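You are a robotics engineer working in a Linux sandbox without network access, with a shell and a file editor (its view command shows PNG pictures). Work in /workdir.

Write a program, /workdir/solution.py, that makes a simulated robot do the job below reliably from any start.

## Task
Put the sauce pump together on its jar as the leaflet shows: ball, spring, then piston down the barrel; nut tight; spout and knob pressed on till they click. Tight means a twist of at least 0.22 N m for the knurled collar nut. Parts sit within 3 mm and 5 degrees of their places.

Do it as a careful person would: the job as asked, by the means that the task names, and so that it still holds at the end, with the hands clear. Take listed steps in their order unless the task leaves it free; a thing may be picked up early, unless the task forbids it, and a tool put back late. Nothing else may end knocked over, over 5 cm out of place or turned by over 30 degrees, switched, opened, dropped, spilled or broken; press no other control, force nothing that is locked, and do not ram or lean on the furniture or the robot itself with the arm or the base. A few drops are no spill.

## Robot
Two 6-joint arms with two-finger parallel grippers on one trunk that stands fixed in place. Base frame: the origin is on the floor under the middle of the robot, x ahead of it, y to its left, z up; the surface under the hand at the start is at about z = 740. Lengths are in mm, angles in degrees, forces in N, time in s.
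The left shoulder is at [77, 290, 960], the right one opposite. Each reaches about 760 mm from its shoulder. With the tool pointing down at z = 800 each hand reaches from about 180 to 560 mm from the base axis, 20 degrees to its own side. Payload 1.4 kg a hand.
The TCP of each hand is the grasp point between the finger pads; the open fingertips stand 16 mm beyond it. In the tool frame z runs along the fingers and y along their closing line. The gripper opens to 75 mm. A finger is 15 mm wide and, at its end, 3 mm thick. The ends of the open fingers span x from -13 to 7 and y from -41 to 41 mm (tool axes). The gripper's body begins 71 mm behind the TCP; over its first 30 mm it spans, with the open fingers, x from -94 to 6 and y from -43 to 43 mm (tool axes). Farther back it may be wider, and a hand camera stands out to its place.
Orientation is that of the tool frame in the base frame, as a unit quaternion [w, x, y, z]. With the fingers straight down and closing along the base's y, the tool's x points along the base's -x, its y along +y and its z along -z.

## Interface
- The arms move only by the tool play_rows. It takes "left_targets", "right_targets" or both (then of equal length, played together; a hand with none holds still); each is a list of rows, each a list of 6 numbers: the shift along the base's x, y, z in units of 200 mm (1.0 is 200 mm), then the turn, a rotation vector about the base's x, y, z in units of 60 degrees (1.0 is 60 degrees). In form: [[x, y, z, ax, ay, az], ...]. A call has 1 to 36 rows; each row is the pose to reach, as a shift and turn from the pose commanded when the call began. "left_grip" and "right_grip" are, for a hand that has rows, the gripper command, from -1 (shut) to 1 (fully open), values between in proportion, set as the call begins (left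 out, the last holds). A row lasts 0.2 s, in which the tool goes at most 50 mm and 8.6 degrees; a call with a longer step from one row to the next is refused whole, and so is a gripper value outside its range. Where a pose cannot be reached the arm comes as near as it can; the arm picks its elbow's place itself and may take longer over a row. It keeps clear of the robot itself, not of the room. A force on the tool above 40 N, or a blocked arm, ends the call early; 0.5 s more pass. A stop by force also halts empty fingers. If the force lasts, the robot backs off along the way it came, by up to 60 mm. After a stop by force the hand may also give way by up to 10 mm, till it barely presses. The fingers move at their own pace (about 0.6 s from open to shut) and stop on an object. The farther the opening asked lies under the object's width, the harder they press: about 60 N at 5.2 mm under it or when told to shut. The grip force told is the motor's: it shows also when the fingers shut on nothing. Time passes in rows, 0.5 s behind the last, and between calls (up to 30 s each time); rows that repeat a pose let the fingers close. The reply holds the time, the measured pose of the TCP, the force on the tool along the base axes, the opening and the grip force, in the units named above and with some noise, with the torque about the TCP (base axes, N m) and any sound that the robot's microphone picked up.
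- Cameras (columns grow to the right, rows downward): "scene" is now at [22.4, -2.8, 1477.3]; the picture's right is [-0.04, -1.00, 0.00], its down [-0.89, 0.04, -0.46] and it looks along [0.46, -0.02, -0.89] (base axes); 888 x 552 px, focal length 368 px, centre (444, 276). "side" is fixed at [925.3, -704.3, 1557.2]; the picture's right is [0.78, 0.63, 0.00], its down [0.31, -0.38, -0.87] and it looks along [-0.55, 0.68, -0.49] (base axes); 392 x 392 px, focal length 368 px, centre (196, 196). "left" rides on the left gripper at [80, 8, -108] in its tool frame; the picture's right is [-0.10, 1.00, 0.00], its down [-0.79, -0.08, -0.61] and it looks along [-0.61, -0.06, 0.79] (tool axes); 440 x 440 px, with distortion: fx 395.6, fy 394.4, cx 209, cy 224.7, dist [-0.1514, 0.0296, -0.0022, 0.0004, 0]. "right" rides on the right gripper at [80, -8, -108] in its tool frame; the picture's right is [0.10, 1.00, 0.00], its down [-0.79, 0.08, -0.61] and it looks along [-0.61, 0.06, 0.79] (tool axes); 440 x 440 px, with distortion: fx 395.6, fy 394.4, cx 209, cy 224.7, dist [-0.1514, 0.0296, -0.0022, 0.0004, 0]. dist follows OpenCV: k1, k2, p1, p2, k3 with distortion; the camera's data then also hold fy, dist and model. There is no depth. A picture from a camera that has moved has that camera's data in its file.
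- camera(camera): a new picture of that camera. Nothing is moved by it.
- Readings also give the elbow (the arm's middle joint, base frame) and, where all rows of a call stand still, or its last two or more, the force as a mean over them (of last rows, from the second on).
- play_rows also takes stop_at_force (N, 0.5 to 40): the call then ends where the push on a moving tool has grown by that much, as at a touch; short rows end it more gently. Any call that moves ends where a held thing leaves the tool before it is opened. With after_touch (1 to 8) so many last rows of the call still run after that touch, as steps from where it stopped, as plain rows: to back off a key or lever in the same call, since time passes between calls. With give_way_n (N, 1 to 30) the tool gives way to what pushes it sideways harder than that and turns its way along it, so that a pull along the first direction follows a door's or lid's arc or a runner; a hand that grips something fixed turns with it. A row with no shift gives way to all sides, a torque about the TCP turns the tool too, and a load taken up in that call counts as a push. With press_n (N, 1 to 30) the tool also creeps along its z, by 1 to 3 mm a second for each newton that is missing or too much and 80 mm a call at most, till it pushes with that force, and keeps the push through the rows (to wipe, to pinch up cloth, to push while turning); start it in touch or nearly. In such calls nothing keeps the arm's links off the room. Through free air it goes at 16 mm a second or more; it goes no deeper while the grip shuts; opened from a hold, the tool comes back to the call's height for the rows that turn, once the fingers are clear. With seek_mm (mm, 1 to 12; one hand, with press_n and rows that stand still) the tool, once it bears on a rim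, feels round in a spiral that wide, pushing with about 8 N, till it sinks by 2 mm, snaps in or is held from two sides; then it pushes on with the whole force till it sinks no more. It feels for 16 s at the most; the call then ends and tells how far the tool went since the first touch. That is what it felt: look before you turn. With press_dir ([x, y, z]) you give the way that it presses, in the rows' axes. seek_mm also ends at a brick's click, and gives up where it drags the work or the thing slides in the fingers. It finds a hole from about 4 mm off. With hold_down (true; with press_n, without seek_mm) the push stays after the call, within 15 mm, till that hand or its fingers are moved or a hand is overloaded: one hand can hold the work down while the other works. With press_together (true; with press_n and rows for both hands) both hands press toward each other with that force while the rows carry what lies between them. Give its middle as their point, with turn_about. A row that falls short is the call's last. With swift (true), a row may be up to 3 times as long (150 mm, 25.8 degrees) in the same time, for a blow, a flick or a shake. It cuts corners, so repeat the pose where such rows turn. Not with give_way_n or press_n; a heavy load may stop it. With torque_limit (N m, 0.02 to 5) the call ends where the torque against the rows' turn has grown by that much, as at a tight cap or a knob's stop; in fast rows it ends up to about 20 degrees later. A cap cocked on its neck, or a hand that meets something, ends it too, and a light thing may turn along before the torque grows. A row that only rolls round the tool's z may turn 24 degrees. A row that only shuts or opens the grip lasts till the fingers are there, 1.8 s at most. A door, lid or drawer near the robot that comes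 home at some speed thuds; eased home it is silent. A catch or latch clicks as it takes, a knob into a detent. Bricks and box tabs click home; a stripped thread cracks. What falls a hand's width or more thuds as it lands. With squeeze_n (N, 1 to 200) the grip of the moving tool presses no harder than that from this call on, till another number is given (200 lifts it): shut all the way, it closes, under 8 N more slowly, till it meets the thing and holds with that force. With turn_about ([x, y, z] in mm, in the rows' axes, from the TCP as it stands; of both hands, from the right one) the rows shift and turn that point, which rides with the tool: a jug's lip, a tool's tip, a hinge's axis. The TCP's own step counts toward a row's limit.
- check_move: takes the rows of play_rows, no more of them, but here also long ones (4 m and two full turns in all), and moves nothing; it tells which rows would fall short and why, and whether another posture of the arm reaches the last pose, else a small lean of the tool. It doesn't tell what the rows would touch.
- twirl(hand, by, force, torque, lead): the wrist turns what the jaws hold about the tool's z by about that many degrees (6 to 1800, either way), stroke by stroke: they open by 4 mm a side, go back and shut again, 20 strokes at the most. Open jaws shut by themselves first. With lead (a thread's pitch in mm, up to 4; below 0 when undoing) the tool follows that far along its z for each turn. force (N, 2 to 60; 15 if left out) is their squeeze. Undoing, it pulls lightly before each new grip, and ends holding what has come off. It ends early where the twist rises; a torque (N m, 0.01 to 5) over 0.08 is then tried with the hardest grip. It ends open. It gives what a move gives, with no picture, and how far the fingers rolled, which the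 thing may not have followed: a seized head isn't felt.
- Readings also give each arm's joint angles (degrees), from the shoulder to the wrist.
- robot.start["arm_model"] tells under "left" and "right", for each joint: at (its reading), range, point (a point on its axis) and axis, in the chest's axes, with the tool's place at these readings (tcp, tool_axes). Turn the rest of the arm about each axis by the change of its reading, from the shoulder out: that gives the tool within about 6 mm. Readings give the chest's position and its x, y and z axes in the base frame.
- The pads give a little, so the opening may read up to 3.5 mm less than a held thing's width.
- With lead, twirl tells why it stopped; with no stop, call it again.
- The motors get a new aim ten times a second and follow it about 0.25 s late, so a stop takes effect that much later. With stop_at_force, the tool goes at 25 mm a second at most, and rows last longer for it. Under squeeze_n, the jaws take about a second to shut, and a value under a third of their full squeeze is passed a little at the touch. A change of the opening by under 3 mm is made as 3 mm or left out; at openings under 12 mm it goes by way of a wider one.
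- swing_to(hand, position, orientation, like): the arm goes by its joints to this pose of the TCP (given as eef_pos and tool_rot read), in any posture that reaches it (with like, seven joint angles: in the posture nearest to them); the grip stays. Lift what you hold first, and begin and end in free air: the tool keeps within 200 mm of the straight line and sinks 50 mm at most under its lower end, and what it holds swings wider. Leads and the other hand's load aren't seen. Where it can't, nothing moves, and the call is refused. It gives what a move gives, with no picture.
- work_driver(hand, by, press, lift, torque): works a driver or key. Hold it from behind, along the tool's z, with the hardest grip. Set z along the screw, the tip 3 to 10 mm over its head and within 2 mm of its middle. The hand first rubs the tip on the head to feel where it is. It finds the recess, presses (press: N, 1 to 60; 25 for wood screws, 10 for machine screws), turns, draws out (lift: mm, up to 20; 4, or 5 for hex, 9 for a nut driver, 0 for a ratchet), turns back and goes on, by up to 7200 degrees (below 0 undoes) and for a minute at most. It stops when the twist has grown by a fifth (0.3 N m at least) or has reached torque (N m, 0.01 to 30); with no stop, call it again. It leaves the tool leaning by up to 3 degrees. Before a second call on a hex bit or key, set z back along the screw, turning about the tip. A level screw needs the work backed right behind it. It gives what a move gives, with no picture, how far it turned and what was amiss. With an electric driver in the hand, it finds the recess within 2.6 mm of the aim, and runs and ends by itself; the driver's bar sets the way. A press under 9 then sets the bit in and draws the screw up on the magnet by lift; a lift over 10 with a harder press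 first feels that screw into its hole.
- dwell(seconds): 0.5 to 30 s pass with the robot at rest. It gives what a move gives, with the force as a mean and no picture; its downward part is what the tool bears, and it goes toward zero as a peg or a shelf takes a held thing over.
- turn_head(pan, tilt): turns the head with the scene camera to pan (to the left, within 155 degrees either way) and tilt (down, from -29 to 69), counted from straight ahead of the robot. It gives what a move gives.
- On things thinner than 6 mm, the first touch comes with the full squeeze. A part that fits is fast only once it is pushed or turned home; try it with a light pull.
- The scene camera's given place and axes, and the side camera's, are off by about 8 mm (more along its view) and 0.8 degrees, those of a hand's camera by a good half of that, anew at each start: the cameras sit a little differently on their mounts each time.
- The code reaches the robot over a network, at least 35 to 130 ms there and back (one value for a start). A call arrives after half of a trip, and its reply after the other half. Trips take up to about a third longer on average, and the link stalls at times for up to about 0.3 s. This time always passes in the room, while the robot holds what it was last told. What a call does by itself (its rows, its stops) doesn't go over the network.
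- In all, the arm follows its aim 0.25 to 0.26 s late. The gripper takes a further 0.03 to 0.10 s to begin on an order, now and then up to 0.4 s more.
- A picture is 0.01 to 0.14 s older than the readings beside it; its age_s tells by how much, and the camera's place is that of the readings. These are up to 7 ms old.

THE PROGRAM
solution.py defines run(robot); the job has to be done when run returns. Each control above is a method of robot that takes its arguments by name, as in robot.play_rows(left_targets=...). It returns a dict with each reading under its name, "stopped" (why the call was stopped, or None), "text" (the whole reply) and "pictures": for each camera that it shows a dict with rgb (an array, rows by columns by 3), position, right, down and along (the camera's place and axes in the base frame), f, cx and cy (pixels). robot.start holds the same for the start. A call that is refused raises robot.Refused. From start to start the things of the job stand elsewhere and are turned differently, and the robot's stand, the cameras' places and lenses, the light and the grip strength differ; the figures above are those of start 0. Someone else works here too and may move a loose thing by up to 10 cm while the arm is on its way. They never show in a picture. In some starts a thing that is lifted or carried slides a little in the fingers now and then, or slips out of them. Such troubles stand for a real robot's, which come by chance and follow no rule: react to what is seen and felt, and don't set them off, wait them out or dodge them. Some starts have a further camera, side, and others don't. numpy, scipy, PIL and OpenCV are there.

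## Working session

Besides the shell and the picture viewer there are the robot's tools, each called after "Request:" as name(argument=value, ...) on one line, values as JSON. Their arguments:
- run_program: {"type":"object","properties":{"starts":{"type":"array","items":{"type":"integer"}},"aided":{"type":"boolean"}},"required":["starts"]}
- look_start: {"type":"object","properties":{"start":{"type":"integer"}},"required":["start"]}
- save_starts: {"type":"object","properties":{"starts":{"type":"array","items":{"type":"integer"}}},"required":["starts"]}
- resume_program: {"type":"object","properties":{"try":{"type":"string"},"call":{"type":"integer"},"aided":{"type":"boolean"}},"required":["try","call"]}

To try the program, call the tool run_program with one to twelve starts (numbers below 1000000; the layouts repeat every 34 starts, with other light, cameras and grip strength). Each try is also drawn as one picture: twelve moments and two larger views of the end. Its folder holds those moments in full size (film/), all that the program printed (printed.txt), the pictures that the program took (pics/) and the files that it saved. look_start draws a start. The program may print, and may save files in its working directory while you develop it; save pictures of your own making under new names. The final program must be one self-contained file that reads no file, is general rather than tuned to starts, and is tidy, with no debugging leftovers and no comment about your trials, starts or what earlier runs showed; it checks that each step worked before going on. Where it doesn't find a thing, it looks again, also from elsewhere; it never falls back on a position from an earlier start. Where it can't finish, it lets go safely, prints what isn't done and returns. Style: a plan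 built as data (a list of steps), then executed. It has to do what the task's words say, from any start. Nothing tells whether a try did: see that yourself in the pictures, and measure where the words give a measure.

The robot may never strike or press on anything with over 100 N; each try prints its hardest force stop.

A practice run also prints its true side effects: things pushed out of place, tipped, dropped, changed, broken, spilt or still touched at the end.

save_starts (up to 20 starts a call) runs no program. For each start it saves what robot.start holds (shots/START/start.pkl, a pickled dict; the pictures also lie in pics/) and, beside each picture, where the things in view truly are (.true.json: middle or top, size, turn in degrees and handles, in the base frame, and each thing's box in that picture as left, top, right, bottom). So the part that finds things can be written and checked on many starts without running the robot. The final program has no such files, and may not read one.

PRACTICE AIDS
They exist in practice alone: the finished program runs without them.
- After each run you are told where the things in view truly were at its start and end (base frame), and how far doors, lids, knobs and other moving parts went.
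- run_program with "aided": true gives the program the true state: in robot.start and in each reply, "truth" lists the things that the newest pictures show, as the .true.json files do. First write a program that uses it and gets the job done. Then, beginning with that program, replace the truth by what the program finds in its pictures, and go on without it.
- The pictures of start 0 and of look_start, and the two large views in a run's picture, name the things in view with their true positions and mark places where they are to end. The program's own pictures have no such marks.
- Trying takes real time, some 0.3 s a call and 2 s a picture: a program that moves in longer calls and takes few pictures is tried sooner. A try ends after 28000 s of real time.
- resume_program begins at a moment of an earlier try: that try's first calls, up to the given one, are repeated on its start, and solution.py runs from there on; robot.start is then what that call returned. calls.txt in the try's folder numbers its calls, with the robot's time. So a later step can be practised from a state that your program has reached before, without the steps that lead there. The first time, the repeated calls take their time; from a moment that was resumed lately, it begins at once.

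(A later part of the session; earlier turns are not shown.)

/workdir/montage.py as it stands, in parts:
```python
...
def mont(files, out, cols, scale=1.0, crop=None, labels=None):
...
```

```bash
cd /workdir && sed -n 145,246p runs/040_start240/log.txt | cut -c1-220
```

```text
[130] #### STEP 3 put the ball down the barrel t 223.2 real 283
[131] pic 38 scene lid 0.85/1 board 0.93/0 ring 0.88/0 barrel 0.81/0 spout 0.88/0 knob 0.87/1 tee 0.79/0 peg 0.87/1 spring 0.73/0 leaflet 0.94/0
[131] == ball left 0.24 lean 0.0 w 15 to barrel
[136] pic 39 left tee 0.79/0 peg 0.87/2 spring 0.68/10 ball 0.86/2
[138] pic 40 left tee 0.81/0 peg 0.80/1 spring 0.69/4 ball 0.81/1
[139] at grasp ball [-0.7  0.1 -0.3 -0.2  0.  -0.2]
[140] gap 13.8 12.0
[142] DROPPED ball
[142] TRACE 
[142] PRINT put the ball down the barrel: INJECTED drop
[147] pic 41 scene lid 0.88/0 board 0.93/1 barrel 0.90/4 bush 0.86/1 spout 0.88/0 knob 0.88/0 tee 0.85/1 leaflet 0.94/0
[153] pic 42 scene jar 0.87/0 lid 0.91/1 board 0.94/1 nut 0.91/0 ring 0.91/0 barrel 0.89/4 bush 0.86/0 spout 0.87/0 piston 0.89/1 knob 0.89/1 tee 0.89/1 peg 0.87/1 spring 0.90/1 leaflet 0.94/0
[156] pic 43 left board 0.82/0 tee 0.81/1 peg 0.86/4 spring 0.81/5
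[156] pic 43 left ball 0.81/1
[156] sure ball [275.9 284.1 771.9] 1.05
[156] == ball left 0.38 lean 0.0 w 15 to barrel
[160] pic 44 left tee 0.86/0 peg 0.90/2 spring 0.86/7 ball 0.88/16
[162] pic 45 left tee 0.86/1 peg 0.90/1 !spring 0.50/3 ball 0.87/12
[164] at grasp ball [ 0.   0.1 -0.4 -0.   0.  -0.1]
[165] gap 0.0 41.7
[165] TRACE 
[165] PRINT put the ball down the barrel: the fingers did not close on the ball
[169] pic 46 scene jar 0.85/1 lid 0.91/1 board 0.94/1 nut 0.91/0 ring 0.91/0 barrel 0.89/4 bush 0.86/0 spout 0.87/0 piston 0.89/1 knob 0.89/1 leaflet 0.94/1
[173] pic 47 scene jar 0.86/1 lid 0.91/1 board 0.94/1 nut 0.91/0 ring 0.90/0 barrel 0.89/4 bush 0.86/1 spout 0.88/0 piston 0.89/1 knob 0.89/1 tee 0.88/0 peg 0.88/1 spring 0.90/1 leaflet 0.94/0
[174] pic 48 scene jar 0.85/1 lid 0.91/1 board 0.94/0 nut 0.91/0 ring 0.90/0 barrel 0.89/4 bush 0.86/0 spout 0.88/0 piston 0.89/1 knob 0.89/1 tee 0.89/1 peg 0.87/1 spring 0.89/1 leaflet 0.94/0
[174] find ball 4 0.75: 0.85/0.73/1.00
[177] pic 49 left jar 0.92/1 board 0.91/3 ring 0.79/1 bush 0.84/3 tee 0.87/1 peg 0.84/3 spring 0.86/3
[177] pic 49 left ball 0.82/0
[177] sure ball [298.7 324.2 757.5] 0.0
[177] == ball left 0.87 lean 0.0 w 15 to barrel
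[182] pic 50 left tee 0.89/1 peg 0.85/1 spring 0.63/4 ball 0.83/0
[184] pic 51 left tee 0.89/1 peg 0.84/1 spring 0.66/9 ball 0.85/1
[186] at grasp ball [ 0.7 -0.   0.3  0.1  0.  -0.2]
[187] gap 20.6 9.8
[187] TRACE 
[187] PRINT put the ball down the barrel: the fingers did not close on the ball
[192] pic 52 scene jar 0.86/0 lid 0.91/1 board 0.94/1 nut 0.91/0 ring 0.91/0 barrel 0.89/4 bush 0.86/0 spout 0.87/0 piston 0.89/0 knob 0.89/1 tee 0.89/1 peg 0.79/0 leaflet 0.94/0
[196] pic 53 scene jar 0.86/0 lid 0.91/1 board 0.94/1 nut 0.91/0 ring 0.90/0 barrel 0.89/4 bush 0.87/0 spout 0.88/0 piston 0.89/1 knob 0.89/1 tee 0.89/1 peg 0.87/1 spring 0.90/2 leaflet 0.94/0
[197] pic 54 scene jar 0.86/0 lid 0.91/1 board 0.94/1 nut 0.91/0 ring 0.89/0 barrel 0.89/4 bush 0.86/1 spout 0.88/0 piston 0.89/0 knob 0.89/1 tee 0.89/1 peg 0.87/1 spring 0.89/2 leaflet 0.94/0
[197] find ball 4 0.74: 0.86/0.70/1.00
[197] pic 54 scene ball 0.86/6
[200] pic 55 left !jar 0.76/32 lid 0.72/10 board 0.85/4 ring 0.91/4 tee 0.80/1 peg 0.86/0 spring 0.73/2
[200] pic 55 left ball 0.82/3
[200] sure ball [318.3 329.6 757.5] 0.0
[200] == ball left 0.85 lean 0.0 w 15 to barrel
[200] TRACE 
[200] PRINT put the ball down the barrel: no free way for the left arm
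[203] pic 56 scene jar 0.86/1 lid 0.91/1 board 0.94/1 nut 0.91/0 ring 0.91/0 barrel 0.89/4 bush 0.86/0 spout 0.87/0 piston 0.89/0 knob 0.89/1 tee 0.89/1 peg 0.88/1 spring 0.90/2 ball 0.87/0 leaflet 0.94/0
[203] == ball left 0.92 lean 0.0 w 15 to barrel
[208] pic 57 left ring 0.83/1 tee 0.88/0 spring 0.90/15 ball 0.72/8
[210] pic 58 left tee 0.89/0 peg 0.88/0 !spring 0.28/5 ball 0.75/3
[211] at grasp ball [-0.7 -0.2  0.  -0.1  0.   0.1]
[212] gap 22.0 11.8
[212] TRACE 
[212] PRINT put the ball down the barrel: the fingers did not close on the ball
[218] pic 59 scene jar 0.87/1 lid 0.91/1 board 0.94/1 nut 0.91/0 ring 0.88/0 barrel 0.90/4 bush 0.86/0 spout 0.88/0 piston 0.89/0 knob 0.89/1 tee 0.89/1 peg 0.88/0 spring 0.80/2 leaflet 0.94/0
[221] pic 60 scene jar 0.86/0 lid 0.91/1 board 0.94/1 nut 0.91/0 ring 0.91/0 barrel 0.89/4 bush 0.86/0 spout 0.88/0 piston 0.89/0 knob 0.89/1 tee 0.89/1 peg 0.88/0 spring 0.89/1 leaflet 0.94/0
[222] pic 61 scene jar 0.86/0 lid 0.91/1 board 0.94/1 nut 0.91/0 ring 0.91/0 barrel 0.89/4 bush 0.86/0 spout 0.87/0 piston 0.89/0 knob 0.89/1 tee 0.89/1 peg 0.88/0 spring 0.88/1 leaflet 0.94/0
[222] find ball 4 0.76: 0.85/0.74/1.00
[225] pic 62 left jar 0.92/1 board 0.91/3 ring 0.84/0 bush 0.86/5 tee 0.87/0 peg 0.83/1 spring 0.81/2
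[225] pic 62 left ball 0.83/2
[225] sure ball [297.8 324.1 757.5] 0.0
[225] == ball left 2.87 lean 0.0 w 15 to barrel
[230] pic 63 left tee 0.88/0 peg 0.87/1 spring 0.72/7 ball 0.84/1
[232] pic 64 left tee 0.89/0 peg 0.85/1 spring 0.62/5 ball 0.83/1
[234] at grasp ball [-0.2 -0.2  0.2 -0.1  0.2 -0. ]
[235] gap 20.6 9.0
[235] TRACE 
[235] PRINT put the ball down the barrel: the fingers did not close on the ball
[240] pic 65 scene jar 0.87/0 lid 0.91/1 board 0.94/1 nut 0.91/0 ring 0.91/0 barrel 0.89/4 bush 0.86/0 spout 0.87/0 piston 0.89/0 knob 0.89/1 tee 0.89/1 peg 0.79/0 leaflet 0.94/0
[244] pic 66 scene jar 0.85/0 lid 0.92/1 board 0.94/1 nut 0.91/0 ring 0.90/0 barrel 0.89/4 bush 0.86/0 spout 0.88/0 piston 0.89/0 knob 0.89/1 tee 0.88/1 peg 0.87/0 spring 0.89/0 leaflet 0.94/0
[245] pic 67 scene jar 0.86/0 lid 0.91/1 board 0.94/1 nut 0.91/0 ring 0.89/0 barrel 0.89/4 bush 0.86/0 spout 0.88/0 piston 0.89/0 knob 0.89/1 tee 0.89/1 peg 0.87/1 spring 0.89/1 leaflet 0.94/0
[245] find ball 4 0.75: 0.85/0.74/1.00
[245] pic 67 scene ball 0.89/13
[248] pic 68 left jar 0.92/2 board 0.92/3 ring 0.88/0 bush 0.84/2 tee 0.87/0 peg 0.81/2 spring 0.81/1
[248] find ball 4 0.74: 0.83/0.66/1.00
[248] pic 68 left ball 0.83/1
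[251] pic 69 left board 0.88/0 tee 0.84/1 peg 0.86/0 spring 0.80/1
[251] pic 69 left ball 0.85/3
[251] sure ball [296.3 324.5 757.5] 0.0
[251] == ball right 4.63 lean 52.0 w 15 to barrel
[259] pic 70 right peg 0.91/0 spring 0.73/5 ball 0.83/2
[261] pic 71 right tee 0.74/0 peg 0.91/0 spring 0.84/3 ball 0.84/1
[262] at grasp ball [ 0.1 -0.5  0.3 -0.1 -0.  -0.1]
[263] gap 13.8 12.3
[265] pic 72 right tee 0.79/8 peg 0.91/14 spring 0.73/4
[265] in hand [ 0.6  0.   0.3 -0.1  0.1 -0.1] 13.8
[271] pic 73 right lid 0.87/5 board 0.84/1 barrel 0.87/9 peg 0.85/1 leaflet 0.94/2
[272] pic 74 left jar 0.86/5 lid 0.84/11 board 0.90/1 nut 0.91/8 ring 0.87/1 barrel 0.88/4 bush 0.84/2 spout 0.82/4 piston 0.68/0 knob 0.88/3
[272] in hand [ 0.6  0.   0.3 -0.1  0.1 -0.1] 13.8
[272] miss [-0.7  0.8 25.7 -0.6  0.1 -0.9]
[278] pic 75 right lid 0.80/9 board 0.83/0 barrel 0.78/8
[279] pic 76 left jar 0.83/6 lid 0.84/3 board 0.88/1 nut 0.91/4 ring 0.85/1 barrel 0.81/2 bush 0.83/4 piston 0.63/0 knob 0.87/2
[279] in hand [ 0.6  0.   0.3 -0.1  0.1 -0.1] 13.8
[279] miss [-0.8  0.4  0.5 -0.5  0.2  0.1]
[282] pic 77 right lid 0.83/3 board 0.80/1 barrel 0.82/4
[283] pic 78 left lid 0.84/1 board 0.87/1 nut 0.91/4 ring 0.84/0 barrel 0.83/2 bush 0.84/3 piston 0.64/1 knob 0.88/0
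[283] in hand [ 0.6  0.   0.3 -0.1  0.1 -0.1] 13.8
[283] miss [ 0.2 -0.5 -0.9 -0.4  0.2 -0.1]
[284] entry [  0.6   0.3 104.2  -0.4   0.4  83.9] [ 0.5 -0.5  0.8] drop 104.0
[285] REPLY play_rows None heard: thud
[286] #### STEP 4 put the spring down the barrel t 494.4 real 599
```

```bash
cd /workdir && cat src/j_hands.py
```

```text
# ---------------------------------------------------------------- handling

HIDDEN = ("ball", "spring")  # these cannot be seen once they are in place
STAGES = np.array([17.0, 30, 50, 72])  # depths below a mouth at which a part's progress is checked
PRESS_FORCES = (10, 14, 18, 22, 26, 30, 34)
CLICKS = ("snap", "click")
WATCHES = ((0.0, 32), (35.0, 45), (-35.0, 20))  # turn and pitch of the watching camera
PITCH = 3.0   # of the nut's thread
TIGHT = 0.42  # N m read at the hand; friction in the wrist is part of that


class Hands:
    """Takes parts, and keeps track of the one that is held."""

    def __init__(self, robot):
        self.rig = Rig(robot)
        self.belief, self.space = self.rig.belief, Space(self.rig)
        self.eyes, self.planner = Eyes(self.rig, self.space), Planner(self.space)
        self.scout = Scout(self.eyes)
        self.held, self.grasp, self.fitted = None, None, {}
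        self.watches = dict.fromkeys(PARTS, 0)
        self.missed = {}  # where a part was believed to be when the hand's camera did not show it

    def grips(self, hand, hold):
        return -4.5 < self.rig.gap(hand) - hold.width < 3.5

    def in_seat(self, name, seat):
        """A part's pose as seen from a seat."""
        return inverse(self.planner.seat_pose(seat)) @ self.belief.where(name)

    def sits(self, name, seat):
        """Whether a part, as it was last seen, is in its seat; if so, the estimate is drawn to that."""
        X = self.in_seat(name, seat)
        note("seated", name, X[:3, 3], tilt_of(X), heading(X[:3, 0]))
        if norm(X[:2, 3]) > 3 or abs(X[2, 3]) > 2.8 or tilt_of(X) > 5:
            return False
        H = self.belief.relative(name, seat.holder)[1][:5]
        self.belief.insist(H, np.r_[-X[:3, 3], rotvec(turn_onto(X[:3, 2], UP))[:2]], [0.5, 0.5, 0.6, 0.8, 0.8])
        return True

    def check_still_there(self, name, hand):
        """Fails if the hand's camera should show the part and does not, unless that was so before."""
        fit, place = self.eyes.look(hand).get(name), self.scout.middle(name)
        if fit and not fit.accepted:
            self.belief.loosen(name, spread_of(2, 1, 1.5, 3 if SHAPES[name].turns or name in LYING else 0))
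            fit = self.eyes.track(self.eyes.picture, [name], 0.48).get(name)
        if fit and not fit.accepted and norm(place - self.missed.get(name, 0)) > 4:
            self.missed[name] = place
            self.eyes.sure.discard(name)
            raise Failed(f"the {name} is not where it was")
        self.scout.lay_flat(name)

    def pick(self, name, grasp, lift):
        rig, belief, hand, hold = self.rig, self.belief, grasp.hand, grasp.hold

        def tool_at(height):
            return raised(belief.where(name) @ grasp.ready, height)

        self.planner.tried.append((name, hand, tool_at(0)))
        self.space.reach(hand, [tool_at(APPROACH[-1]), tool_at(0)])
        rig.set_gap(hand, grasp.opening, 200)
        belief.loosen(name, spread_of(0.8, 0, 0, 1.0 if SHAPES[name].turns else 0))
        self.check_still_there(name, hand)
        rig.go(hand, rig.line(hand, tool_at(16)), 20)
        self.check_still_there(name, hand)
        rig.settle(hand, tool_at(0), 0.8)
        note("at grasp", name, difference(belief.tool(hand), tool_at(0)))
        rig.set_gap(hand, 0, hold.squeeze)
        note("gap", rig.gap(hand), rig.squeeze(hand))
        if not self.grips(hand, hold):
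            self.eyes.sure.discard(name)
            self.scout.bare_tee |= name == "ball"
            raise Failed(f"the fingers did not close on the {name}")
        T = inverse(belief.tool(hand)) @ belief.where(name)
        R = turn_onto(T[:3, 2], unit(T[:3, 2] * [1, 0, 1])) @ T[:3, :3]
        belief.put(name, pose(R, place_of(T, hold.middle) * [1, 0, 1] - R @ hold.middle),
                   np.diag(np.square([0.5, 0.2, 0.5, 0.5, 0.5, 0.5])), hand)
        self.held, self.grasp = name, grasp
        rig.rise(hand, lift)
        self.look_at_load([hand], 0.7 + abs(grasp.swing) / 15)
        self.scout.bare_tee |= name == "ball"

    def loosen_grip(self, amount):
        """Allows for the held part having slid and swung between the pads."""
        T, hold = self.belief.value[self.held], self.grasp.hold
        lever = moved_to(place_of(T, hold.middle), T[:3, 3])
        slide = lever @ np.diag(np.square([1.0, 0.08, 1.0, 0.2, 2.2, 0.2])) @ lever.T
        spin = np.r_[0, 0, 0, T[:3, 2]] * (1.2 if SHAPES[self.held].turns else 0.1)
        self.belief.loosen(self.held, amount ** 2 * (slide + np.outer(spin, spin)))

    def follow_load(self, picture, may_have_slid):
        """Matches the held part; it counts as having slid only if that explains the picture far better."""
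        name, before = self.held, self.belief.P.copy()
        if may_have_slid:
            stayed = self.eyes.agreement(picture, name)
            self.loosen_grip(4)
            slid = self.eyes.agreement(picture, name)
            if slid < max(0.7, stayed + (0.2 if name == "spring" else 0.08)):
                self.belief.P = before
            note("load", picture.camera, stayed, slid)
        return self.eyes.sees(self.eyes.track(picture, [name], 0.6), name)

    def look_at_load(self, cameras, slack):
        """Measures how the part sits in the hand, and lists what else was seen."""
        name, seen, followed = self.held, set(), False
        if not self.grips(self.grasp.hand, self.grasp.hold):
            raise Failed(f"the {name} has slipped out")
        self.loosen_grip(slack)
        for camera in cameras:
            seen.update(thing for thing, fit in self.eyes.look(camera, without=name).items() if fit.accepted)
            if name != "ball":
                followed |= self.follow_load(self.eyes.picture, not followed)
        note("in hand", difference(self.belief.value[name], inverse(self.grasp.T)), self.rig.gap(self.grasp.hand))
        return seen

    def let_go(self, hand, gap, holder=None):
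        """Opens the fingers; a part that they held is taken to stay about where it is."""
        name, self.held = self.held, None
        self.belief.place(name, self.belief.where(name), spread_of(1, 2.5, 1.5, 1.5), like=name, holder=holder)
        self.rig.set_gap(hand, gap, 200)

    def free_hands(self):
        """After a mishap: a hand that is empty or holds a part that is fast opens, and both go up."""
        if self.held in self.fitted:
            self.let_go(self.grasp.hand, self.grasp.opening, self.fitted[self.held].holder)
        if self.held and not self.grips(self.grasp.hand, self.grasp.hold):
            name = self.held
            self.let_go(self.grasp.hand, self.grasp.opening)
            self.eyes.sure.discard(name)
        for hand in BASES:
            if not self.space.load(hand):
                self.rig.set_gap(hand, self.rig.opening[hand], 200)
            self.space.back_off(hand)


class Fitting:
    """The held part on its way into a seat."""

    def __init__(self, hands, seat):
        self.hands, self.seat = hands, seat
        self.rig, self.belief, self.planner = hands.rig, hands.belief, hands.planner
        self.name, self.hand, self.hold = hands.held, hands.grasp.hand, hands.grasp.hold
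        held = replace(hands.grasp, T=inverse(self.belief.value[self.name]))
        _, self.spin, self.drop = self.planner.best_put(self.name, held, seat)
        self.cameras, self.let_go_at = [self.hand], None

    def tool_at(self, height):
        """The tool's pose that holds the part so high over its seat."""
        seat = self.seat
        T = self.planner.seat_pose(seat) @ pose(p=height * seat.T[2, :3])
        if seat.guide:
            tip = place_of(self.belief.where(seat.guide), SHAPES[seat.guide].points[:, 2].max() * UP)
            aside = place_of(inverse(T), tip) * [1, 1, 0]
            T = T @ pose(p=aside * ramp(height, 0.1 * seat.mouth, 0.8 * seat.mouth))
        return spun(T, self.spin, inverse(self.belief.value[self.name]))

    def in_seat(self):
        return self.hands.in_seat(self.name, self.seat)

    def height(self):
        return self.in_seat()[:3, 3] @ self.seat.T[2, :3]

    def off(self):
        X = self.in_seat()
        return np.r_[X[:3, 3], X[:2, 2] / RAD, heading(X[:3, 0])]

    def motors_at(self, height):
        return self.belief.motors_for(self.hand, self.tool_at(height))[0]

    def shoulder_stroke(self, depth):
        """The turn of the shoulder that lowers the part by depth; the other joints stay stuck."""
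        reach = norm((self.planner.seat_pose(self.seat)[:3, 3] - BASES[self.hand])[:2]) - SHOULDER[0]
        return np.array([0, depth / reach / RAD, 0, 0, 0, 0])

    def watch(self):
        """Brings the other hand's camera to see the seat from the side, each time in another way."""
        belief, other, eyes = self.belief, OTHER[self.hand], self.hands.eyes
        tools = np.array([self.tool_at(self.seat.mouth + 28), self.tool_at(self.drop)])
        point = place_of(self.planner.seat_pose(self.seat), (self.seat.mouth + 8) * UP)
        turn, pitch = WATCHES[self.hands.watches[self.name] % len(WATCHES)]
        self.hands.watches[self.name] += 1
        sight = about(2, turn) @ tools[0, :3, :3] @ belief.value[self.hand][:3, 2]
        postures = list(belief.motors_for(self.hand, tools)[0])
        goals = eyes.viewpoints(other, point, 170, 330, 40, postures, sight, pitch)
        self.cameras = [self.hand, other if self.hands.space.travel_to_any(other, goals) else "scene"]

    def approach(self):
        mouth = self.seat.mouth
        over = mouth + (28 if self.belief.motors_for(self.hand, self.tool_at(mouth + 28))[1] > 3 else 14)
        self.planner.tried.append((self.name, self.hand, self.tool_at(0)))
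        self.hands.space.reach(self.hand, [self.tool_at(over), self.tool_at(self.drop)])
        if self.seat.holder:
            self.watch()
        self.look(0.5)

    def look(self, slack):
        """Measures part and seat anew, and fails if the jar is not where it was."""
        seen = self.hands.look_at_load(self.cameras, slack)
        stack = {"jar", "lid", self.seat.holder, self.seat.guide} - {self.name}
        if self.seat.holder and not stack & seen and not self.hands.eyes.sees(self.hands.eyes.look("scene"), "jar"):
            self.hands.eyes.sure.discard("jar")
            raise Failed("the jar is not where it was")

    def align(self):
        """Brings the part, by eye, to just over the mouth."""
        belief, hand = self.belief, self.hand
        for rounds in range(4):
            aim = belief.arm_at(hand, self.motors_at(self.seat.mouth) - self.shoulder_stroke(5))[2]
            miss = difference(belief.where(self.name), aim @ belief.value[self.name])
            note("miss", miss)
            if rounds and norm(miss[:2]) < 0.55 + 0.2 * rounds and abs(miss[2]) < 2 and norm(miss[3:]) < 2.5:
                return
            self.rig.settle(hand, aim, 0.5, belief.value[self.name][:3, 3])
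            self.look(0.15)

    def sinks_to(self, height, wiggles):
        """Whether the part gets down to this height, if need be with wiggling under a light push."""
        for size in wiggles:
            if self.height() > height:
                # A level hand tips up under the push, so it also draws the part toward its wrist.
                ahead = self.belief.tool(self.hand)[:3, 2] * [1, 1, 0]
                force, point = -UP - 0.8 * ahead * norm(ahead) ** 3, self.belief.where(self.name)[:3, 3]
                motors = self.rig.pushing(self.hand, self.rig.commanded(self.hand), point, force)
                self.rig.play(self.hand, self.rig.shake(motors, size))
                note("wiggle", self.off(), self.rig.force(self.hand))
        return self.height() <= height

    def enter(self):
        """Lowers the part through the mouth; tells whether it went in."""
        mouth, way = self.seat.mouth, self.seat.mouth - self.drop
        aim, stroke = self.rig.commanded(self.hand), self.shoulder_stroke(5 + min(way + 3, 11))
        self.rig.play(self.hand, [aim + share * stroke for share in (0.2, 0.4, 0.6, 0.8, 1, 1)])
        note("entry", self.off(), self.rig.force(self.hand), "drop", self.drop)
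        return self.sinks_to(mouth - min(6.5, way - 3), (0.5, 0.9)) or self.height() < mouth - 3

    def lower(self, spare):
        """Goes on down, in stages, to where the fingers let go; tells whether the part gets there."""
        stages = [(height, height + 7) for height in self.seat.mouth - STAGES if height > self.drop + 4]
        for height, enough in [*stages, (self.drop - 2, self.drop + spare)]:
            if self.height() > height + 3:
                self.rig.go(self.hand, self.rig.line(self.hand, self.tool_at(height)), 8)
                note("down", self.off(), self.rig.force(self.hand))
            if not self.sinks_to(enough, (0.4, 0.7, 0.9)):
                return False
        return True

    def insert(self, spare=2.5):
        self.rig.sounds.clear()
        self.approach()
        for _ in range(3):
            self.align()
            if self.enter() and self.lower(spare):
                return
            self.rig.go(self.hand, self.rig.line(self.hand, self.tool_at(self.seat.mouth + 14)), 10)
            self.belief.loosen(self.seat.guide or self.seat.holder, spread_of(1.2, 0.3, 0.5, 0.3))
            self.watch()
            self.look(2.0)
        raise Failed(f"the {self.name} did not go into its place")

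    def press_till_click(self):
        """Gives the part ever harder pushes; tells whether it has clicked home."""
        rig, hand = self.rig, self.hand
        rest, point = self.motors_at(self.height()), self.belief.where(self.name)[:3, 3] + 12 * UP
        rig.go(hand, [rig.pushing(hand, rest, point, -4 * UP)], 10)
        for peak in PRESS_FORCES:
            if rig.heard(*CLICKS):
                break
            rising = np.linspace(4.0, peak, int(peak / 4) + 1)
            try:
                rig.play(hand, [rig.pushing(hand, rest, point, -force * UP)
                                for force in [*rising, peak, *rising[::-1]]])
            except Failed:
                if not rig.heard(*CLICKS):
                    raise
            note("press", peak, self.off(), rig.force(hand))
        return rig.heard(*CLICKS)

    def ease_off(self):
        self.rig.go(self.hand, [self.motors_at(0.5)], 10, hold=2)
        note("pressed", self.off(), self.rig.force(self.hand))

    def set_down(self):
        """Stands or lays the part on the board."""
        self.approach()
        self.rig.settle(self.hand, self.tool_at(self.drop + 5), 1.0)
        self.look(0.5)
        self.rig.go(self.hand, self.rig.line(self.hand, self.tool_at(self.drop - 2)), 4)
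        note("set down", self.off(), self.rig.force(self.hand))
        self.sinks_to(self.drop + 2, (0.3,))

    def release(self):
        """Lets go and draws back; the part is expected in its seat."""
        seat, belief, self.let_go_at = self.seat, self.belief, self.in_seat()
        X = pose(about(2, heading(self.let_go_at[:3, 0])))
        self.hands.let_go(self.hand, min(self.hold.width + 13, OPEN))
        belief.place(self.name, self.planner.seat_pose(seat) @ X, spread_of(1, 2, 1.2, 2), seat.holder, seat.holder)
        self.rig.rise(self.hand, 24)

    def verify(self):
        """Fails unless a camera shows the part in its seat."""
        name, eyes, scout = self.name, self.hands.eyes, self.hands.scout
        seen = [eyes.sees(eyes.look(camera), name) for camera in self.cameras]
        for pitch in (35, 50):
            if not any(seen):
                self.belief.loosen(name, spread_of(2, 5, 5, 4))
                eyes.sure.discard(name)
                picture = scout.look_at(scout.middle(name), 190, 330, 40, pitch=pitch,
                                        apart=self.belief.where(eyes.picture.camera)[:3, 2])
                seen.append(picture is not None and eyes.sees(eyes.track(picture, [name], 0.62), name))
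        if not any(seen):
            raise Failed(f"the {name} is not to be seen in its place")
        eyes.sure.add(name)
        if not self.hands.sits(name, self.seat):
            raise Failed(f"the {name} does not sit in its place")

    def verify_fall(self):
        """Fails unless the ball was heard to land or let go inside the bore, or the spring has sunk from sight."""
        name, eyes, place = self.name, self.hands.eyes, self.let_go_at[:3, 3]
        in_bore = norm(place[:2]) < 4 and place[2] < self.seat.mouth + 4
        if name == "ball" and not (in_bore or self.rig.heard("thud")):
            eyes.sure.discard(name)
            raise Failed("the ball may have missed the barrel")
        if name == "spring":
            self.belief.value[name] = shifted(self.belief.value[name], self.drop * UP)
            note("left behind", [eyes.agreement(eyes.shoot(c), name) for c in self.cameras])
            if all(eyes.agreement(eyes.shoot(camera), name) > 0.7 for camera in self.cameras):
                raise Failed("the spring sticks out of the barrel")
        self.hands.scout.lose(name)

    def straighten(self):
        """Turns the seated part, if need be, until it points as its seat does."""
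        hands, rig, belief, name = self.hands, self.rig, self.belief, self.name
        for _ in range(3):
            belief.loosen(name, spread_of(0.3, 0.3, 0.3, 4))
            self.verify()
            if abs(heading(self.in_seat()[:3, 0])) < 2.3:
                return
            rig.settle(self.hand, belief.where(name) @ hands.grasp.T, 1.0)
            rig.set_gap(self.hand, 0, self.hold.squeeze)
            belief.place(name, belief.where(name), spread_of(0.3, 0.3, 0.3, 0.3), like=name, holder=self.hand)
            hands.held = name
            rig.go(self.hand, [self.motors_at(0)], 4)
            self.release()
        raise Failed(f"the {name} does not point the right way")


class Screwing:
    """A nut being turned down its thread. The light grip slips before the thread can strip."""

    def __init__(self, hands, name, seat):
        self.hands, self.name, self.seat = hands, name, seat
        self.rig, self.belief, self.planner = hands.rig, hands.belief, hands.planner
        self.grasp, self.spins = self.planner.strokes(name, max(self.height(), 0))
        self.hand, self.span = self.grasp.hand, self.spins[0] - self.spins[-1]
        self.at, self.squeeze = len(self.spins) // 2, self.grasp.hold.squeeze
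        note("== strokes", self.hand, "lean", angle_between(self.grasp.T[:3, 2], -UP), self.span, "height", self.height())

    def height(self):
        return self.hands.in_seat(self.name, self.seat)[2, 3]

    def tools(self, sinking):
        """The tool's poses along a stroke that begins at the nut's present height."""
        heights = np.maximum(self.height() - sinking * (self.spins[0] - self.spins) / 360 * PITCH, 0)
        centre = self.planner.seat_pose(self.seat)[:3, 3]
        return shifted(spun(pose(p=centre), self.spins, self.grasp.T), np.outer(heights - 0.5, UP))

    def approach(self):
        self.hands.space.park(OTHER[self.hand])
        self.rig.set_gap(self.hand, OPEN, 200)
        self.hands.space.reach(self.hand, [shifted(self.tools(False)[self.at], 14 * UP)])
        self.hands.eyes.look(self.hand)

    def stroke(self):
        """Takes the nut and turns it as far as the wrist goes; gives the greatest twist felt."""
        rig, belief, hand = self.rig, self.belief, self.hand
        back = belief.motors_for(hand, self.tools(False)[self.at::-1])[0]
        rig.settle(hand, self.tools(False)[0], 1.5, by_way_of=back)
        rig.set_gap(hand, 0, self.squeeze)
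        if not self.hands.grips(hand, self.grasp.hold):
            raise Failed(f"the fingers did not close on the {self.name}")
        path, twists, self.at = belief.motors_for(hand, self.tools(True))[0], [0.0], 0
        free = np.sum(self.spins[0] - self.spins < (self.height() - 0.55) / PITCH * 360)
        while self.at < len(path) - 1 and twists[-1] < TIGHT and np.sum(np.array(twists) > 0.2) < 3:
            end = max(self.at + 1, free - 1)
            rig.go(hand, path[self.at + 1:end + 1])
            twists.append(rig.twist(hand))
            self.at = end
        note("stroke", self.height(), np.array(twists) * 100, rig.gap(hand), rig.squeeze(hand), rig.force(hand))
        twist = max(twists)
        if twist > 0.2 or rig.squeeze(hand) < 11:
            self.squeeze = min(self.squeeze + 4, 36)
        rig.set_gap(hand, OPEN, 200)
        sunk = np.clip((self.spins[0] - self.spins[self.at]) / 360 * PITCH, 0, max(self.height(), 0))
        belief.value[self.name] = shifted(belief.value[self.name], -sunk * UP)
        belief.loosen(self.name, spread_of(0.1, 0.5, 0.3, 0))
        self.hands.eyes.look(hand)
        return twist
```

```bash
cd /workdir && ls runs/040_start240 | head -30; ls runs/040_start240/pics | sed -n 85,130p | tr '\n' ' '; cat montage.py
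```

```text
calls.txt
cp01_49.pkl
cp02_81.pkl
cp03_130.pkl
cp04_286.pkl
cp05_324.pkl
cp06_385.pkl
cp07_419.pkl
cp08_493.pkl
cp09_566.pkl
cp10_628.pkl
cp11_674.pkl
cp12_681.pkl
film
film.png
log.txt
o001_scene.jpg
o002_left.jpg
o003_left.jpg
o004_right.jpg
o005_right.jpg
o006_right.jpg
o007_right.jpg
o008_right.jpg
o009_left.jpg
o010_left.jpg
o011_left.jpg
o012_left.jpg
o013_left.jpg
o014_scene.jpg
163_left.json 163_left.png 165_left.json 165_left.png 175_scene.json 175_scene.png 181_scene.json 181_scene.png 184_left.json 184_left.png 188_left.json 188_left.png 190_left.json 190_left.png 198_scene.json 198_scene.png 202_scene.json 202_scene.png 203_scene.json 203_scene.png 206_left.json 206_left.png 211_left.json 211_left.png 213_left.json 213_left.png 222_scene.json 222_scene.png 226_scene.json 226_scene.png 227_scene.json 227_scene.png 230_left.json 230_left.png 234_scene.json 234_scene.png 239_left.json 239_left.png 241_left.json 241_left.png 250_scene.json 250_scene.png 253_scene.json 253_scene.png 254_scene.json 254_scene.png import sys
from PIL import Image, ImageDraw
def mont(files, out, cols, scale=1.0, crop=None, labels=None):
    ims=[]
    for i,f in enumerate(files):
        im=Image.open(f).convert('RGB') if isinstance(f,str) else Image.fromarray(f)
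        if crop: im=im.crop(crop)
        if scale!=1: im=im.resize((int(im.width*scale),int(im.height*scale)),Image.LANCZOS)
        d=ImageDraw.Draw(im); d.text((3,3),str(labels[i]) if labels else (f[-28:] if isinstance(f,str) else str(i)),fill=(255,255,0))
        ims.append(im)
    w=max(i.width for i in ims);h=max(i.height for i in ims)
    rows=(len(ims)+cols-1)//cols
    M=Image.new('RGB',(w*cols,h*rows))
    for k,im in enumerate(ims): M.paste(im,((k%cols)*w,(k//cols)*h))
    M.save(out)
```

```bash
cd /workdir && cat src/i_grasp.py
```

```text
# ---------------------------------------------------------------- grasps

@dataclass(frozen=True)
class Hold:
    """Where the pads may bear on a part (heights in its frame), and how hard."""
    width: float
    low: float
    high: float
    squeeze: float
    cost: float = 0.0
    inset: float = 0.0  # how much farther than usual from the pads' edges it has to sit

    @property
    def middle(self):
        return (self.low + self.high) / 2 * UP


HOLDS = {
    "lid": [Hold(42.6, 14, 32, 60)],
    "barrel": [Hold(42, 100, 110, 45), Hold(32, 55, 85, 40, 2.0)],
    "ball": [Hold(15, 7.5, 7.5, 10)],
    "spring": [Hold(23, 42, 64, 18)],
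    "piston": [Hold(12, 60, 84, 45)],
    "bush": [Hold(21, 12, 23, 40), Hold(41, 6.5, 11.2, 30, 1.0)],
    "nut": [Hold(55.8, 6, 31, 40)],
    "spout": [Hold(25.7, 6, 26, 60), Hold(9.6, 27.8, 36, 60, 0.8)],
    "knob": [Hold(35.8, 1, 14.5, 60)],
}
# Long parts that have tipped over are taken from the side.
SIDE_HOLDS = {
    "barrel": [Hold(42, 100, 110, 60), Hold(32, 72, 96, 50), Hold(32, 40, 64, 40), Hold(32, 8, 32, 50, 0.5)],
    "spring": [Hold(23, 40, 64, 18), Hold(23, 0, 24, 18)],
    "piston": [Hold(12, 58, 82, 50), Hold(12, 30, 54, 50), Hold(23.6, 1.5, 14, 50, 0.3)],
}
TURNING_HOLD = Hold(55.8, 6, 31, 20, inset=3.5)
LEANS = (0, 10, 20, 28, 35, 42, 52, 64, 76, 88, -15, -30, -45, -58, -72, -88)
SIDE_LEANS = (40, 46, 52, 58, 66, 76, 88, 102, 110, 117, 123, 129, 135, 140, 145)
SIDE_SPINS = np.array([0.0, 5, -5, 10, -10, 15, -15, 21, -21, 28, -28, 45, -45, 70, -70])
SWINGS = (0, 18, -18, 35, -35)
FINGERTIP = np.array([(5.2, 0, 16), (-9, 0, 16)])
# The edges of a finger's pad in the tool frame: x * a + z * b stays under c.
PAD_EDGES = np.array([(0, 1, 16), (1, 0, 5.2), (-0.79, 0.61, 16.9), (0, -1, 14)])
SPINS = np.arange(0.0, 360, 12)
LONGEST_STROKE = 150.0
STOP_COST = 2.5
APPROACH = np.array([0.0, 12, 26, 40])
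DROPS = np.array([0.0, 1.5, 3, 5, 8, 12])


@dataclass(frozen=True)
class Grasp:
    hold: Hold
    T: np.ndarray  # the tool's pose in the part's frame
    cost: float
    spare: float = 22.0  # how much wider than the part the fingers open
    swing: float = 0.0   # how far the closing fingers swing a lying part round
    hand: str = None

    @property
    def opening(self):
        return min(self.hold.width + self.spare + 0.45 * abs(self.swing), OPEN)

    @property
    def ready(self):
        """The tool's pose in the part's frame before the fingers close."""
        R = rot(self.swing * np.cross(self.T[:3, 1], UP))
        return pose(R, self.hold.middle - R @ self.hold.middle) @ self.T


@dataclass(frozen=True)
class Seat:
    """Where a part is to be put, in the frame of its holder."""
    holder: str
    T: np.ndarray
    mouth: float = 0.0        # how far above its seat the part first meets it
    spins: tuple = None       # the turns about its axis that will do; None for any
    least_drop: float = 0.0   # how far above its seat the fingers have to let go
    guide: str = None         # the thing whose tip it meets first, if that is not its holder
    facing: str = None        # the thing whose x axis it has to point along


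def bearing(hold, T):
    """Heights along a hold, and how well each lies on the pads of tools at T (part's frame)."""
    heights = np.linspace(hold.low, hold.high, 25)
    on_pad = carry(inverse(T), np.outer(heights, UP))
    inside = np.min(PAD_EDGES[:, 2] - on_pad[..., ::2] @ PAD_EDGES[:, :2].T, -1)
    return heights, ramp(inside - hold.inset, 0.5, 4.5)


def rated(name, hold, T, cost, least=3.5):
    """The grasp with the cost of a short bearing added, as a list that is empty if it will not do."""
    length = max(hold.high - hold.low, 8)
    firmness = bearing(hold, T)[1].mean() * length
    own = cloud_clearance(gripper_clouds(hold.width + 4), T[None], [(SHAPES[name], pose(), 0.0)])
    if firmness < least or own[0] < 1.4:
        return []
    return [Grasp(hold, T, hold.cost + cost + 11 / min(firmness, 14) - 11 / min(length, 14))]


@functools.lru_cache(None)
def grasps(name, *holds):
    """For each lean of the tool some grasps, from shallow to firm, cheapest first."""
    found = []
    spots = np.array(list(itertools.product(np.arange(-12, 6.0), [0], np.arange(-2, 24.0))))
    for hold, lean in itertools.product(holds or HOLDS[name], LEANS):
        R = about(1, -float(lean)) @ DOWN
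        T = pose(R, hold.middle - spots @ R.T)
        firmness = bearing(hold, T)[1].mean(1) * max(hold.high - hold.low, 8)
        order = np.argsort(-carry(T, FINGERTIP)[..., 2].min(1) - 0.3 * firmness)
        for i in {order[np.argmax(firmness[order] >= level)] for level in (3.5, 5, 7, 10, 14)}:
            found += rated(name, hold, T[i], (lean / 35) ** 2 + 0.5 * (lean < 0))
    return sorted(found, key=lambda grasp: grasp.cost)


@functools.lru_cache(None)
def side_grasps(name):
    """For each hold and lean, grasps whose fingertips pass the part's axis by little, cheapest first."""
    families = []
    for hold, lean, flip in itertools.product(SIDE_HOLDS[name], SIDE_LEANS, (0.0, 180.0)):
        R, family = about(1, float(lean)) @ about(2, flip) @ DOWN, []
        swing_cost = 0.08 if hold.high - hold.low > 20 else 0.25  # a short piece may wedge instead
        for depth in (4.0, 5.2, 6.5, 8.5):
            T = pose(R, [-depth - np.min(FINGERTIP @ R[0]), 0, 0])
            heights, weights = bearing(Hold(0, -40, 40, 0), T)
            T = shifted(T, hold.middle - heights @ weights / weights.sum() * UP)
            family += [replace(grasp, cost=grasp.cost + abs(swing) * swing_cost, spare=15, swing=swing)
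                       for grasp in rated(name, hold, T, 1 + ((lean - 90) / 60) ** 2, 1.6) for swing in SWINGS]
        if family:
            families.append(sorted(family, key=lambda grasp: grasp.cost))
    return sorted(families, key=lambda family: family[0].cost)


def tipped(name, T):
    return name in LYING and 35 < tilt_of(T) < 145


def spun(T, spins, G):
    return T @ pose(about(2, np.asarray(spins, float))) @ G


class Planner:
    """Chooses the hand and the grasp with which a part can be both taken and put."""

    def __init__(self, space):
        self.space, self.belief = space, space.belief
        self.memo = {}
        self.tried = []  # (part, hand, tool pose) of each attempt to take or put something

    def seat_pose(self, seat):
        T = self.belief.frame(seat.holder) @ seat.T
        if seat.facing:
            T = T @ pose(about(2, heading(self.belief.where(seat.facing)[:3, 0] @ T[:3, :3])))
        return T

    def reach_cost(self, hand, tools, heights):
        """Grows as the joints near their ends and as the wrist twists."""
        motors, rooms = zip(*[self.belief.motors_for(hand, raised(tools, h)) for h in heights])
        lowest = carry(tools, np.vstack(gripper_pieces(20)))[..., 2].min(1) + min(heights)
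        room = np.where(lowest > TABLE_Z - 3, np.min(rooms, 0), 0)
        twist = np.abs(motors[0][:, 4:]) @ [1 / 120, 1 / 300]
        return np.where(room > 2, np.maximum(14 - room, 0) ** 2 / 70 + twist, np.inf)

    def repeat_cost(self, name, hand, tools):
        """Makes another attempt go another way."""
        steps = [difference(tools, T) for part, by, T in self.tried if (part, by) == (name, hand)]
        return sum(2.0 * (norm(step[:, :3]) < 20) * (norm(step[:, 3:]) < 14) for step in steps)

    def clearances(self, hand, tools, heights, gap, obstacles):
        """The least distance of an arm from things, its tool being at these heights over each pose."""
        clouds = gripper_clouds(gap)
        best = cloud_clearance(clouds[:2] + clouds[7:], raised(tools, heights[0]), obstacles)
        for h in heights:
            some = best > 0
            if some.any():
                motors = self.belief.motors_for(hand, raised(tools[some], h))[0]
                best[some] = np.minimum(best[some], self.space.clearance(hand, motors, clouds, obstacles))
        return best

    def pick_costs(self, name, T, hand, grasp, spins):
        """What it costs to take the part at T with the grasp turned about its axis."""
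        tools, others = spun(T, spins, grasp.ready), self.space.obstacles(without=(name,))
        cost, own = self.reach_cost(hand, tools, APPROACH[[0, -1]]), [(SHAPES[name], T, 0.0)]
        some = np.flatnonzero(cost < np.inf)
        if len(some) and SHAPES[name].turns:
            cost[some[cloud_clearance(gripper_clouds(grasp.hold.width + 4), tools[some], own) < 1.3]] = np.inf
            some = np.flatnonzero(cost < np.inf)
        if len(some):
            gaps = self.clearances(hand, tools[some], APPROACH, grasp.opening, others + own)
            least = 0.2 if self.space.cramped else 1.2
            cost[some] += np.where(gaps > least, np.maximum(5 - gaps, 0) ** 2 / 12, np.inf)
            some = np.flatnonzero(cost < np.inf)
        if len(some) and grasp.swing:
            swung = tools[some] @ inverse(grasp.T)
            cost[some[cloud_clearance([Cloud(SHAPES[name].points)], swung, others[1:]) < -1]] = np.inf
        cameras = (raised(tools, APPROACH[-1]) @ self.belief.value[hand])[:, :3, 3]
        sight = np.linspace(cameras, place_of(T, SHAPES[name].middle), 30)[:20]
        cost += 3 * ramp(TRUNK.distance(sight).min(0), 12, -4)  # the trunk should not hide the part
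        return grasp.cost + cost + self.repeat_cost(name, hand, tools)

    def side_pick(self, name, T, hand, family):
        """The best of a family of grasps for a tipped part, turned about its axis, or None."""
        best, spins = None, SIDE_SPINS + heading(T[2, :3])
        for grasp in family:
            if best is None or grasp.cost + 0.3 < best.cost:
                cost = self.pick_costs(name, T, hand, grasp, spins)
                if cost.min() < (best.cost if best else np.inf):
                    best = replace(grasp, T=spun(pose(), spins[cost.argmin()], grasp.T), cost=cost.min(), hand=hand)
        return best

    def put_costs(self, name, hand, hold, tools, seat):
        """Costs, and the heights above the seat at which the fingers have to let go."""
        cramped, roll = self.space.cramped, np.abs(tools[:, 2, 1])
        cost = self.reach_cost(hand, tools, (seat.least_drop, seat.mouth + 14))
        cost += np.where(roll < (0.7 if cramped else 0.42), 8 * roll ** 2, np.inf)  # no finger under the part
        obstacles = self.space.obstacles(without=(name,))
        drops = np.full(len(tools), np.inf)
        for drop in seat.least_drop + DROPS[DROPS <= (12 if seat.holder else 8 if cramped else 3)]:
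            some = np.flatnonzero((cost < np.inf) & (drops == np.inf))
            for spare in (0, 12):
                if len(some):
                    some = some[self.clearances(hand, tools[some], [drop], hold.width + spare, obstacles) > 1]
            drops[some] = drop
        return cost + (drops - seat.least_drop) / 3 + self.repeat_cost(name, hand, tools), drops

    def best_put(self, name, grasp, seat):
        """(cost, turn about the seat's axis, height at which to let go) for a grasp."""
        spins = SPINS if seat.spins is None else np.array(seat.spins, float)
        tools = spun(self.seat_pose(seat), spins, grasp.T)
        cost, drops = self.put_costs(name, grasp.hand, grasp.hold, tools, seat)
        return cost.min(), spins[cost.argmin()], drops[cost.argmin()]

    def remembered(self, key, work):
        if key not in self.memo:
            self.memo[key] = work()
        return self.memo[key]

    def from_above(self, name, T, grasp, hand, seat, limit):
        """The grasp turned about an upright part in the way that suits both ends best, or None."""
        spins = SPINS + (heading(T[2, :3]) if tilt_of(T) > 8 else 0.0)
        cost = self.remembered((id(grasp), hand, T.tobytes()),
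                               lambda: self.pick_costs(name, T, hand, grasp, spins))
        spins, cost = spins[cost < limit], cost[cost < limit]
        if len(spins) == 0:
            return None
        if seat.spins is None:
            cost = cost + self.remembered((id(grasp), hand, seat.holder, seat.T.tobytes()),
                                          lambda: self.best_put(name, replace(grasp, hand=hand), seat)[0])
        else:
            tools = [spun(self.seat_pose(seat), spins + spin, grasp.T) for spin in seat.spins]
            cost = cost + np.min([self.put_costs(name, hand, grasp.hold, t, seat)[0] for t in tools], 0)
        return replace(grasp, T=spun(pose(), spins[cost.argmin()], grasp.T), cost=cost.min(), hand=hand)

    def from_the_side(self, name, T, family, hand, seat, limit):
        """The grasp of a family that suits a tipped part best, with the cost of both ends, or None."""
        grasp = self.remembered((id(family), hand, T.tobytes()), lambda: self.side_pick(name, T, hand, family))
        if grasp is None or grasp.cost >= limit:
            return None
        return replace(grasp, cost=grasp.cost + self.best_put(name, grasp, seat)[0])

    def choose(self, name, T, seat, limit):
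        """The best grasp for taking a part from the pose T to a seat, or None."""
        best, lying = None, tipped(name, T)
        take, kinds = (self.from_the_side, side_grasps(name)) if lying else (self.from_above, grasps(name))
        for kind, hand in itertools.product(kinds, BASES):
            if (kind[0] if lying else kind).cost + 0.2 >= limit:
                break
            grasp = take(name, T, kind, hand, seat, limit)
            if grasp and grasp.cost < limit:
                best, limit = grasp, grasp.cost
        return best

    def free_spots(self, name, count):
        """Places on the board with room round them, best those that suit the arms at both ends."""
        grid = itertools.product(np.arange(-120, 121, 20), np.arange(-380, 381, 20), [0])
        grid = np.array(list(grid))
        spots, to_edge = carry(self.belief.where("board"), grid), np.min([150, 420] - np.abs(grid[:, :2]), 1)
        room = np.min([shape.distance(carry(inverse(X), spots + z * UP))
                       for shape, X, _ in self.space.obstacles(without=(name, "board"))[1:] for z in (10, 60)], 0)
        room = np.min([room, spots[:, 0] - 190, to_edge + 40], 0) - SHAPES[name].radius
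        ends = [self.belief.where(thing)[:3, 3] for thing in (name, "jar")]
        bases = [min(BASES.values(), key=lambda base: norm(base - end)) for end in ends]
        cost = sum(np.square((norm((spots - base)[:, :2]) - 370) / 70) for base in bases)
        cost = np.where(room > 12, cost + np.square(np.maximum(75 - room, 0) / 25), np.inf)
        chosen = []
        while len(chosen) < count and cost.min() < np.inf:
            chosen.append(spots[cost.argmin()])
            cost[norm(spots - chosen[-1]) < 70] = np.inf
        return chosen

    def stopovers(self, name, lying):
        """Poses in which a part may be set down on its way: upright, then perhaps lying."""
        spots = self.remembered(name, lambda: self.free_spots(name, 4))
        for spot in spots:
            for yaw in np.arange(0.0, 360 / SHAPES[name].turns, 60) if SHAPES[name].turns else [0.0]:
                R = about(2, yaw) @ about(1, STANDING.get(name, 0.0))
                yield Seat(None, pose(R, spot - R[2] @ SHAPES[name].lowest(R) * UP),
                           spins=(0,) if SHAPES[name].turns else None)
        for spot, yaw in itertools.product(spots[:3], (180, 225, 135, 270, 90, 315, 45, 0)) if lying else ():
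            R = about(2, float(yaw)) @ about(1, LYING[name])
            middle, low = R @ SHAPES[name].middle, R[2] @ SHAPES[name].lowest(R)
            yield Seat(None, pose(R, spot - [middle[0], middle[1], low - 0.3]))

    def best_way(self, name, T, seat, limit, stops):
        """(cost, first grasp, where that puts the part) with at most so many stopovers, or None."""
        direct = self.choose(name, T, seat, min(limit, 16.0))
        best, limit = ((direct.cost, direct, seat), direct.cost) if direct else (None, limit)
        for stop in self.stopovers(name, stops > 1 and tipped(name, T)) if stops else ():
            if limit < STOP_COST + 1.5 + 3.5 * tipped(name, stop.T):
                break
            first = self.choose(name, T, stop, limit - STOP_COST - 0.5)
            rest = first and self.best_way(name, stop.T, seat, limit - first.cost - STOP_COST,
                                           int(tipped(name, stop.T)))
            if rest:
                best = first.cost + STOP_COST + rest[0], first, stop
                limit = best[0] - 1
        return best

    def next_move(self, name, seat):
        """(grasp, seat) for a part's next move: to its seat if that goes well, else to a stopover."""
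        for cramped in (False, True):
            self.space.cramped, self.memo, T = cramped, {}, self.belief.where(name)
            best = self.best_way(name, T, seat, 36.0, 2 * (name != "ball"))
            if name == "spring" and tipped(name, T):
                T = T @ pose(about(0, 180.0), 2 * SHAPES[name].middle)
                other_end = self.best_way(name, T, seat, best[0] if best else 36.0, 2)
                if other_end:
                    best = other_end
                    self.belief.place(name, T, np.zeros((6, 6)), like=name)
            if best:
                return best[1:]
        raise Failed(f"no grasp takes the {name} to its place")

    def next_stop(self, name, grasp, seat, planned):
        """For a part that is held: where it was to go if it can be put there, else a stopover."""
        self.memo, held = {}, replace(grasp, T=inverse(self.belief.value[name]))
        if planned and self.best_put(name, held, planned)[0] < np.inf:
            return planned
        for cramped in (False, True):
            self.space.cramped = cramped
            options = [(self.best_put(name, held, stop)[0] + 3 * tipped(name, stop.T), stop)
                       for stop in self.stopovers(name, name in LYING)]
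            stops = [stop for cost, stop in sorted(options, key=lambda option: option[0]) if cost < np.inf]
            if stops:
                useful = (stop for stop in stops[:8] if seat and self.choose(name, stop.T, seat, 16.0))
                return next(useful, stops[0])
        raise Failed(f"the {name} cannot be put down as it is held")

    def strokes(self, name, sinks):
        """(grasp, turns about its axis) with the longest way through which a hand can turn a part."""
        T, step = pose(p=self.belief.where(name)[:3, 3]), 6.0
        spins, best = np.arange(0, 360, step), (0, None, None)
        obstacles = self.space.obstacles(without=(name,))
        for grasp, hand in itertools.product(grasps(name, TURNING_HOLD), BASES):
            if LONGEST_STROKE - 25 * grasp.cost <= best[0]:
                break
            tools = spun(T, spins, grasp.T)
            free = self.reach_cost(hand, tools, (-sinks, 0, 20)) < 2.2
            if free.any():
                free[free] = self.clearances(hand, tools[free], (-sinks, 0), OPEN, obstacles) > 1.5
            for run in np.split(np.arange(2 * len(spins)), np.flatnonzero(~np.tile(free, 2))):
                spare = max(0, len(run) - 2 - int(LONGEST_STROKE / step)) // 2
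                run = run[1 + spare:len(run) - spare]
                worth = step * (len(run) - 1) - 25 * grasp.cost
                if len(run) > 5 and (best[1] is None or worth > best[0]):
                    best = worth, replace(grasp, hand=hand), step * run[::-1]
        if best[1] is None:
            raise Failed(f"no hand can turn the {name}")
        return best[1:]
```

```bash
cd /workdir && python3 -c "
from montage import mont
d='runs/040_start240/'
import glob
fs=[glob.glob(d+'o%03d_*.jpg'%i)[0] for i in (43,45,49,50,51,58,64,71)]
mont(fs,'v/m1.png',4,1.0)
"
```

```text
(no output)
```

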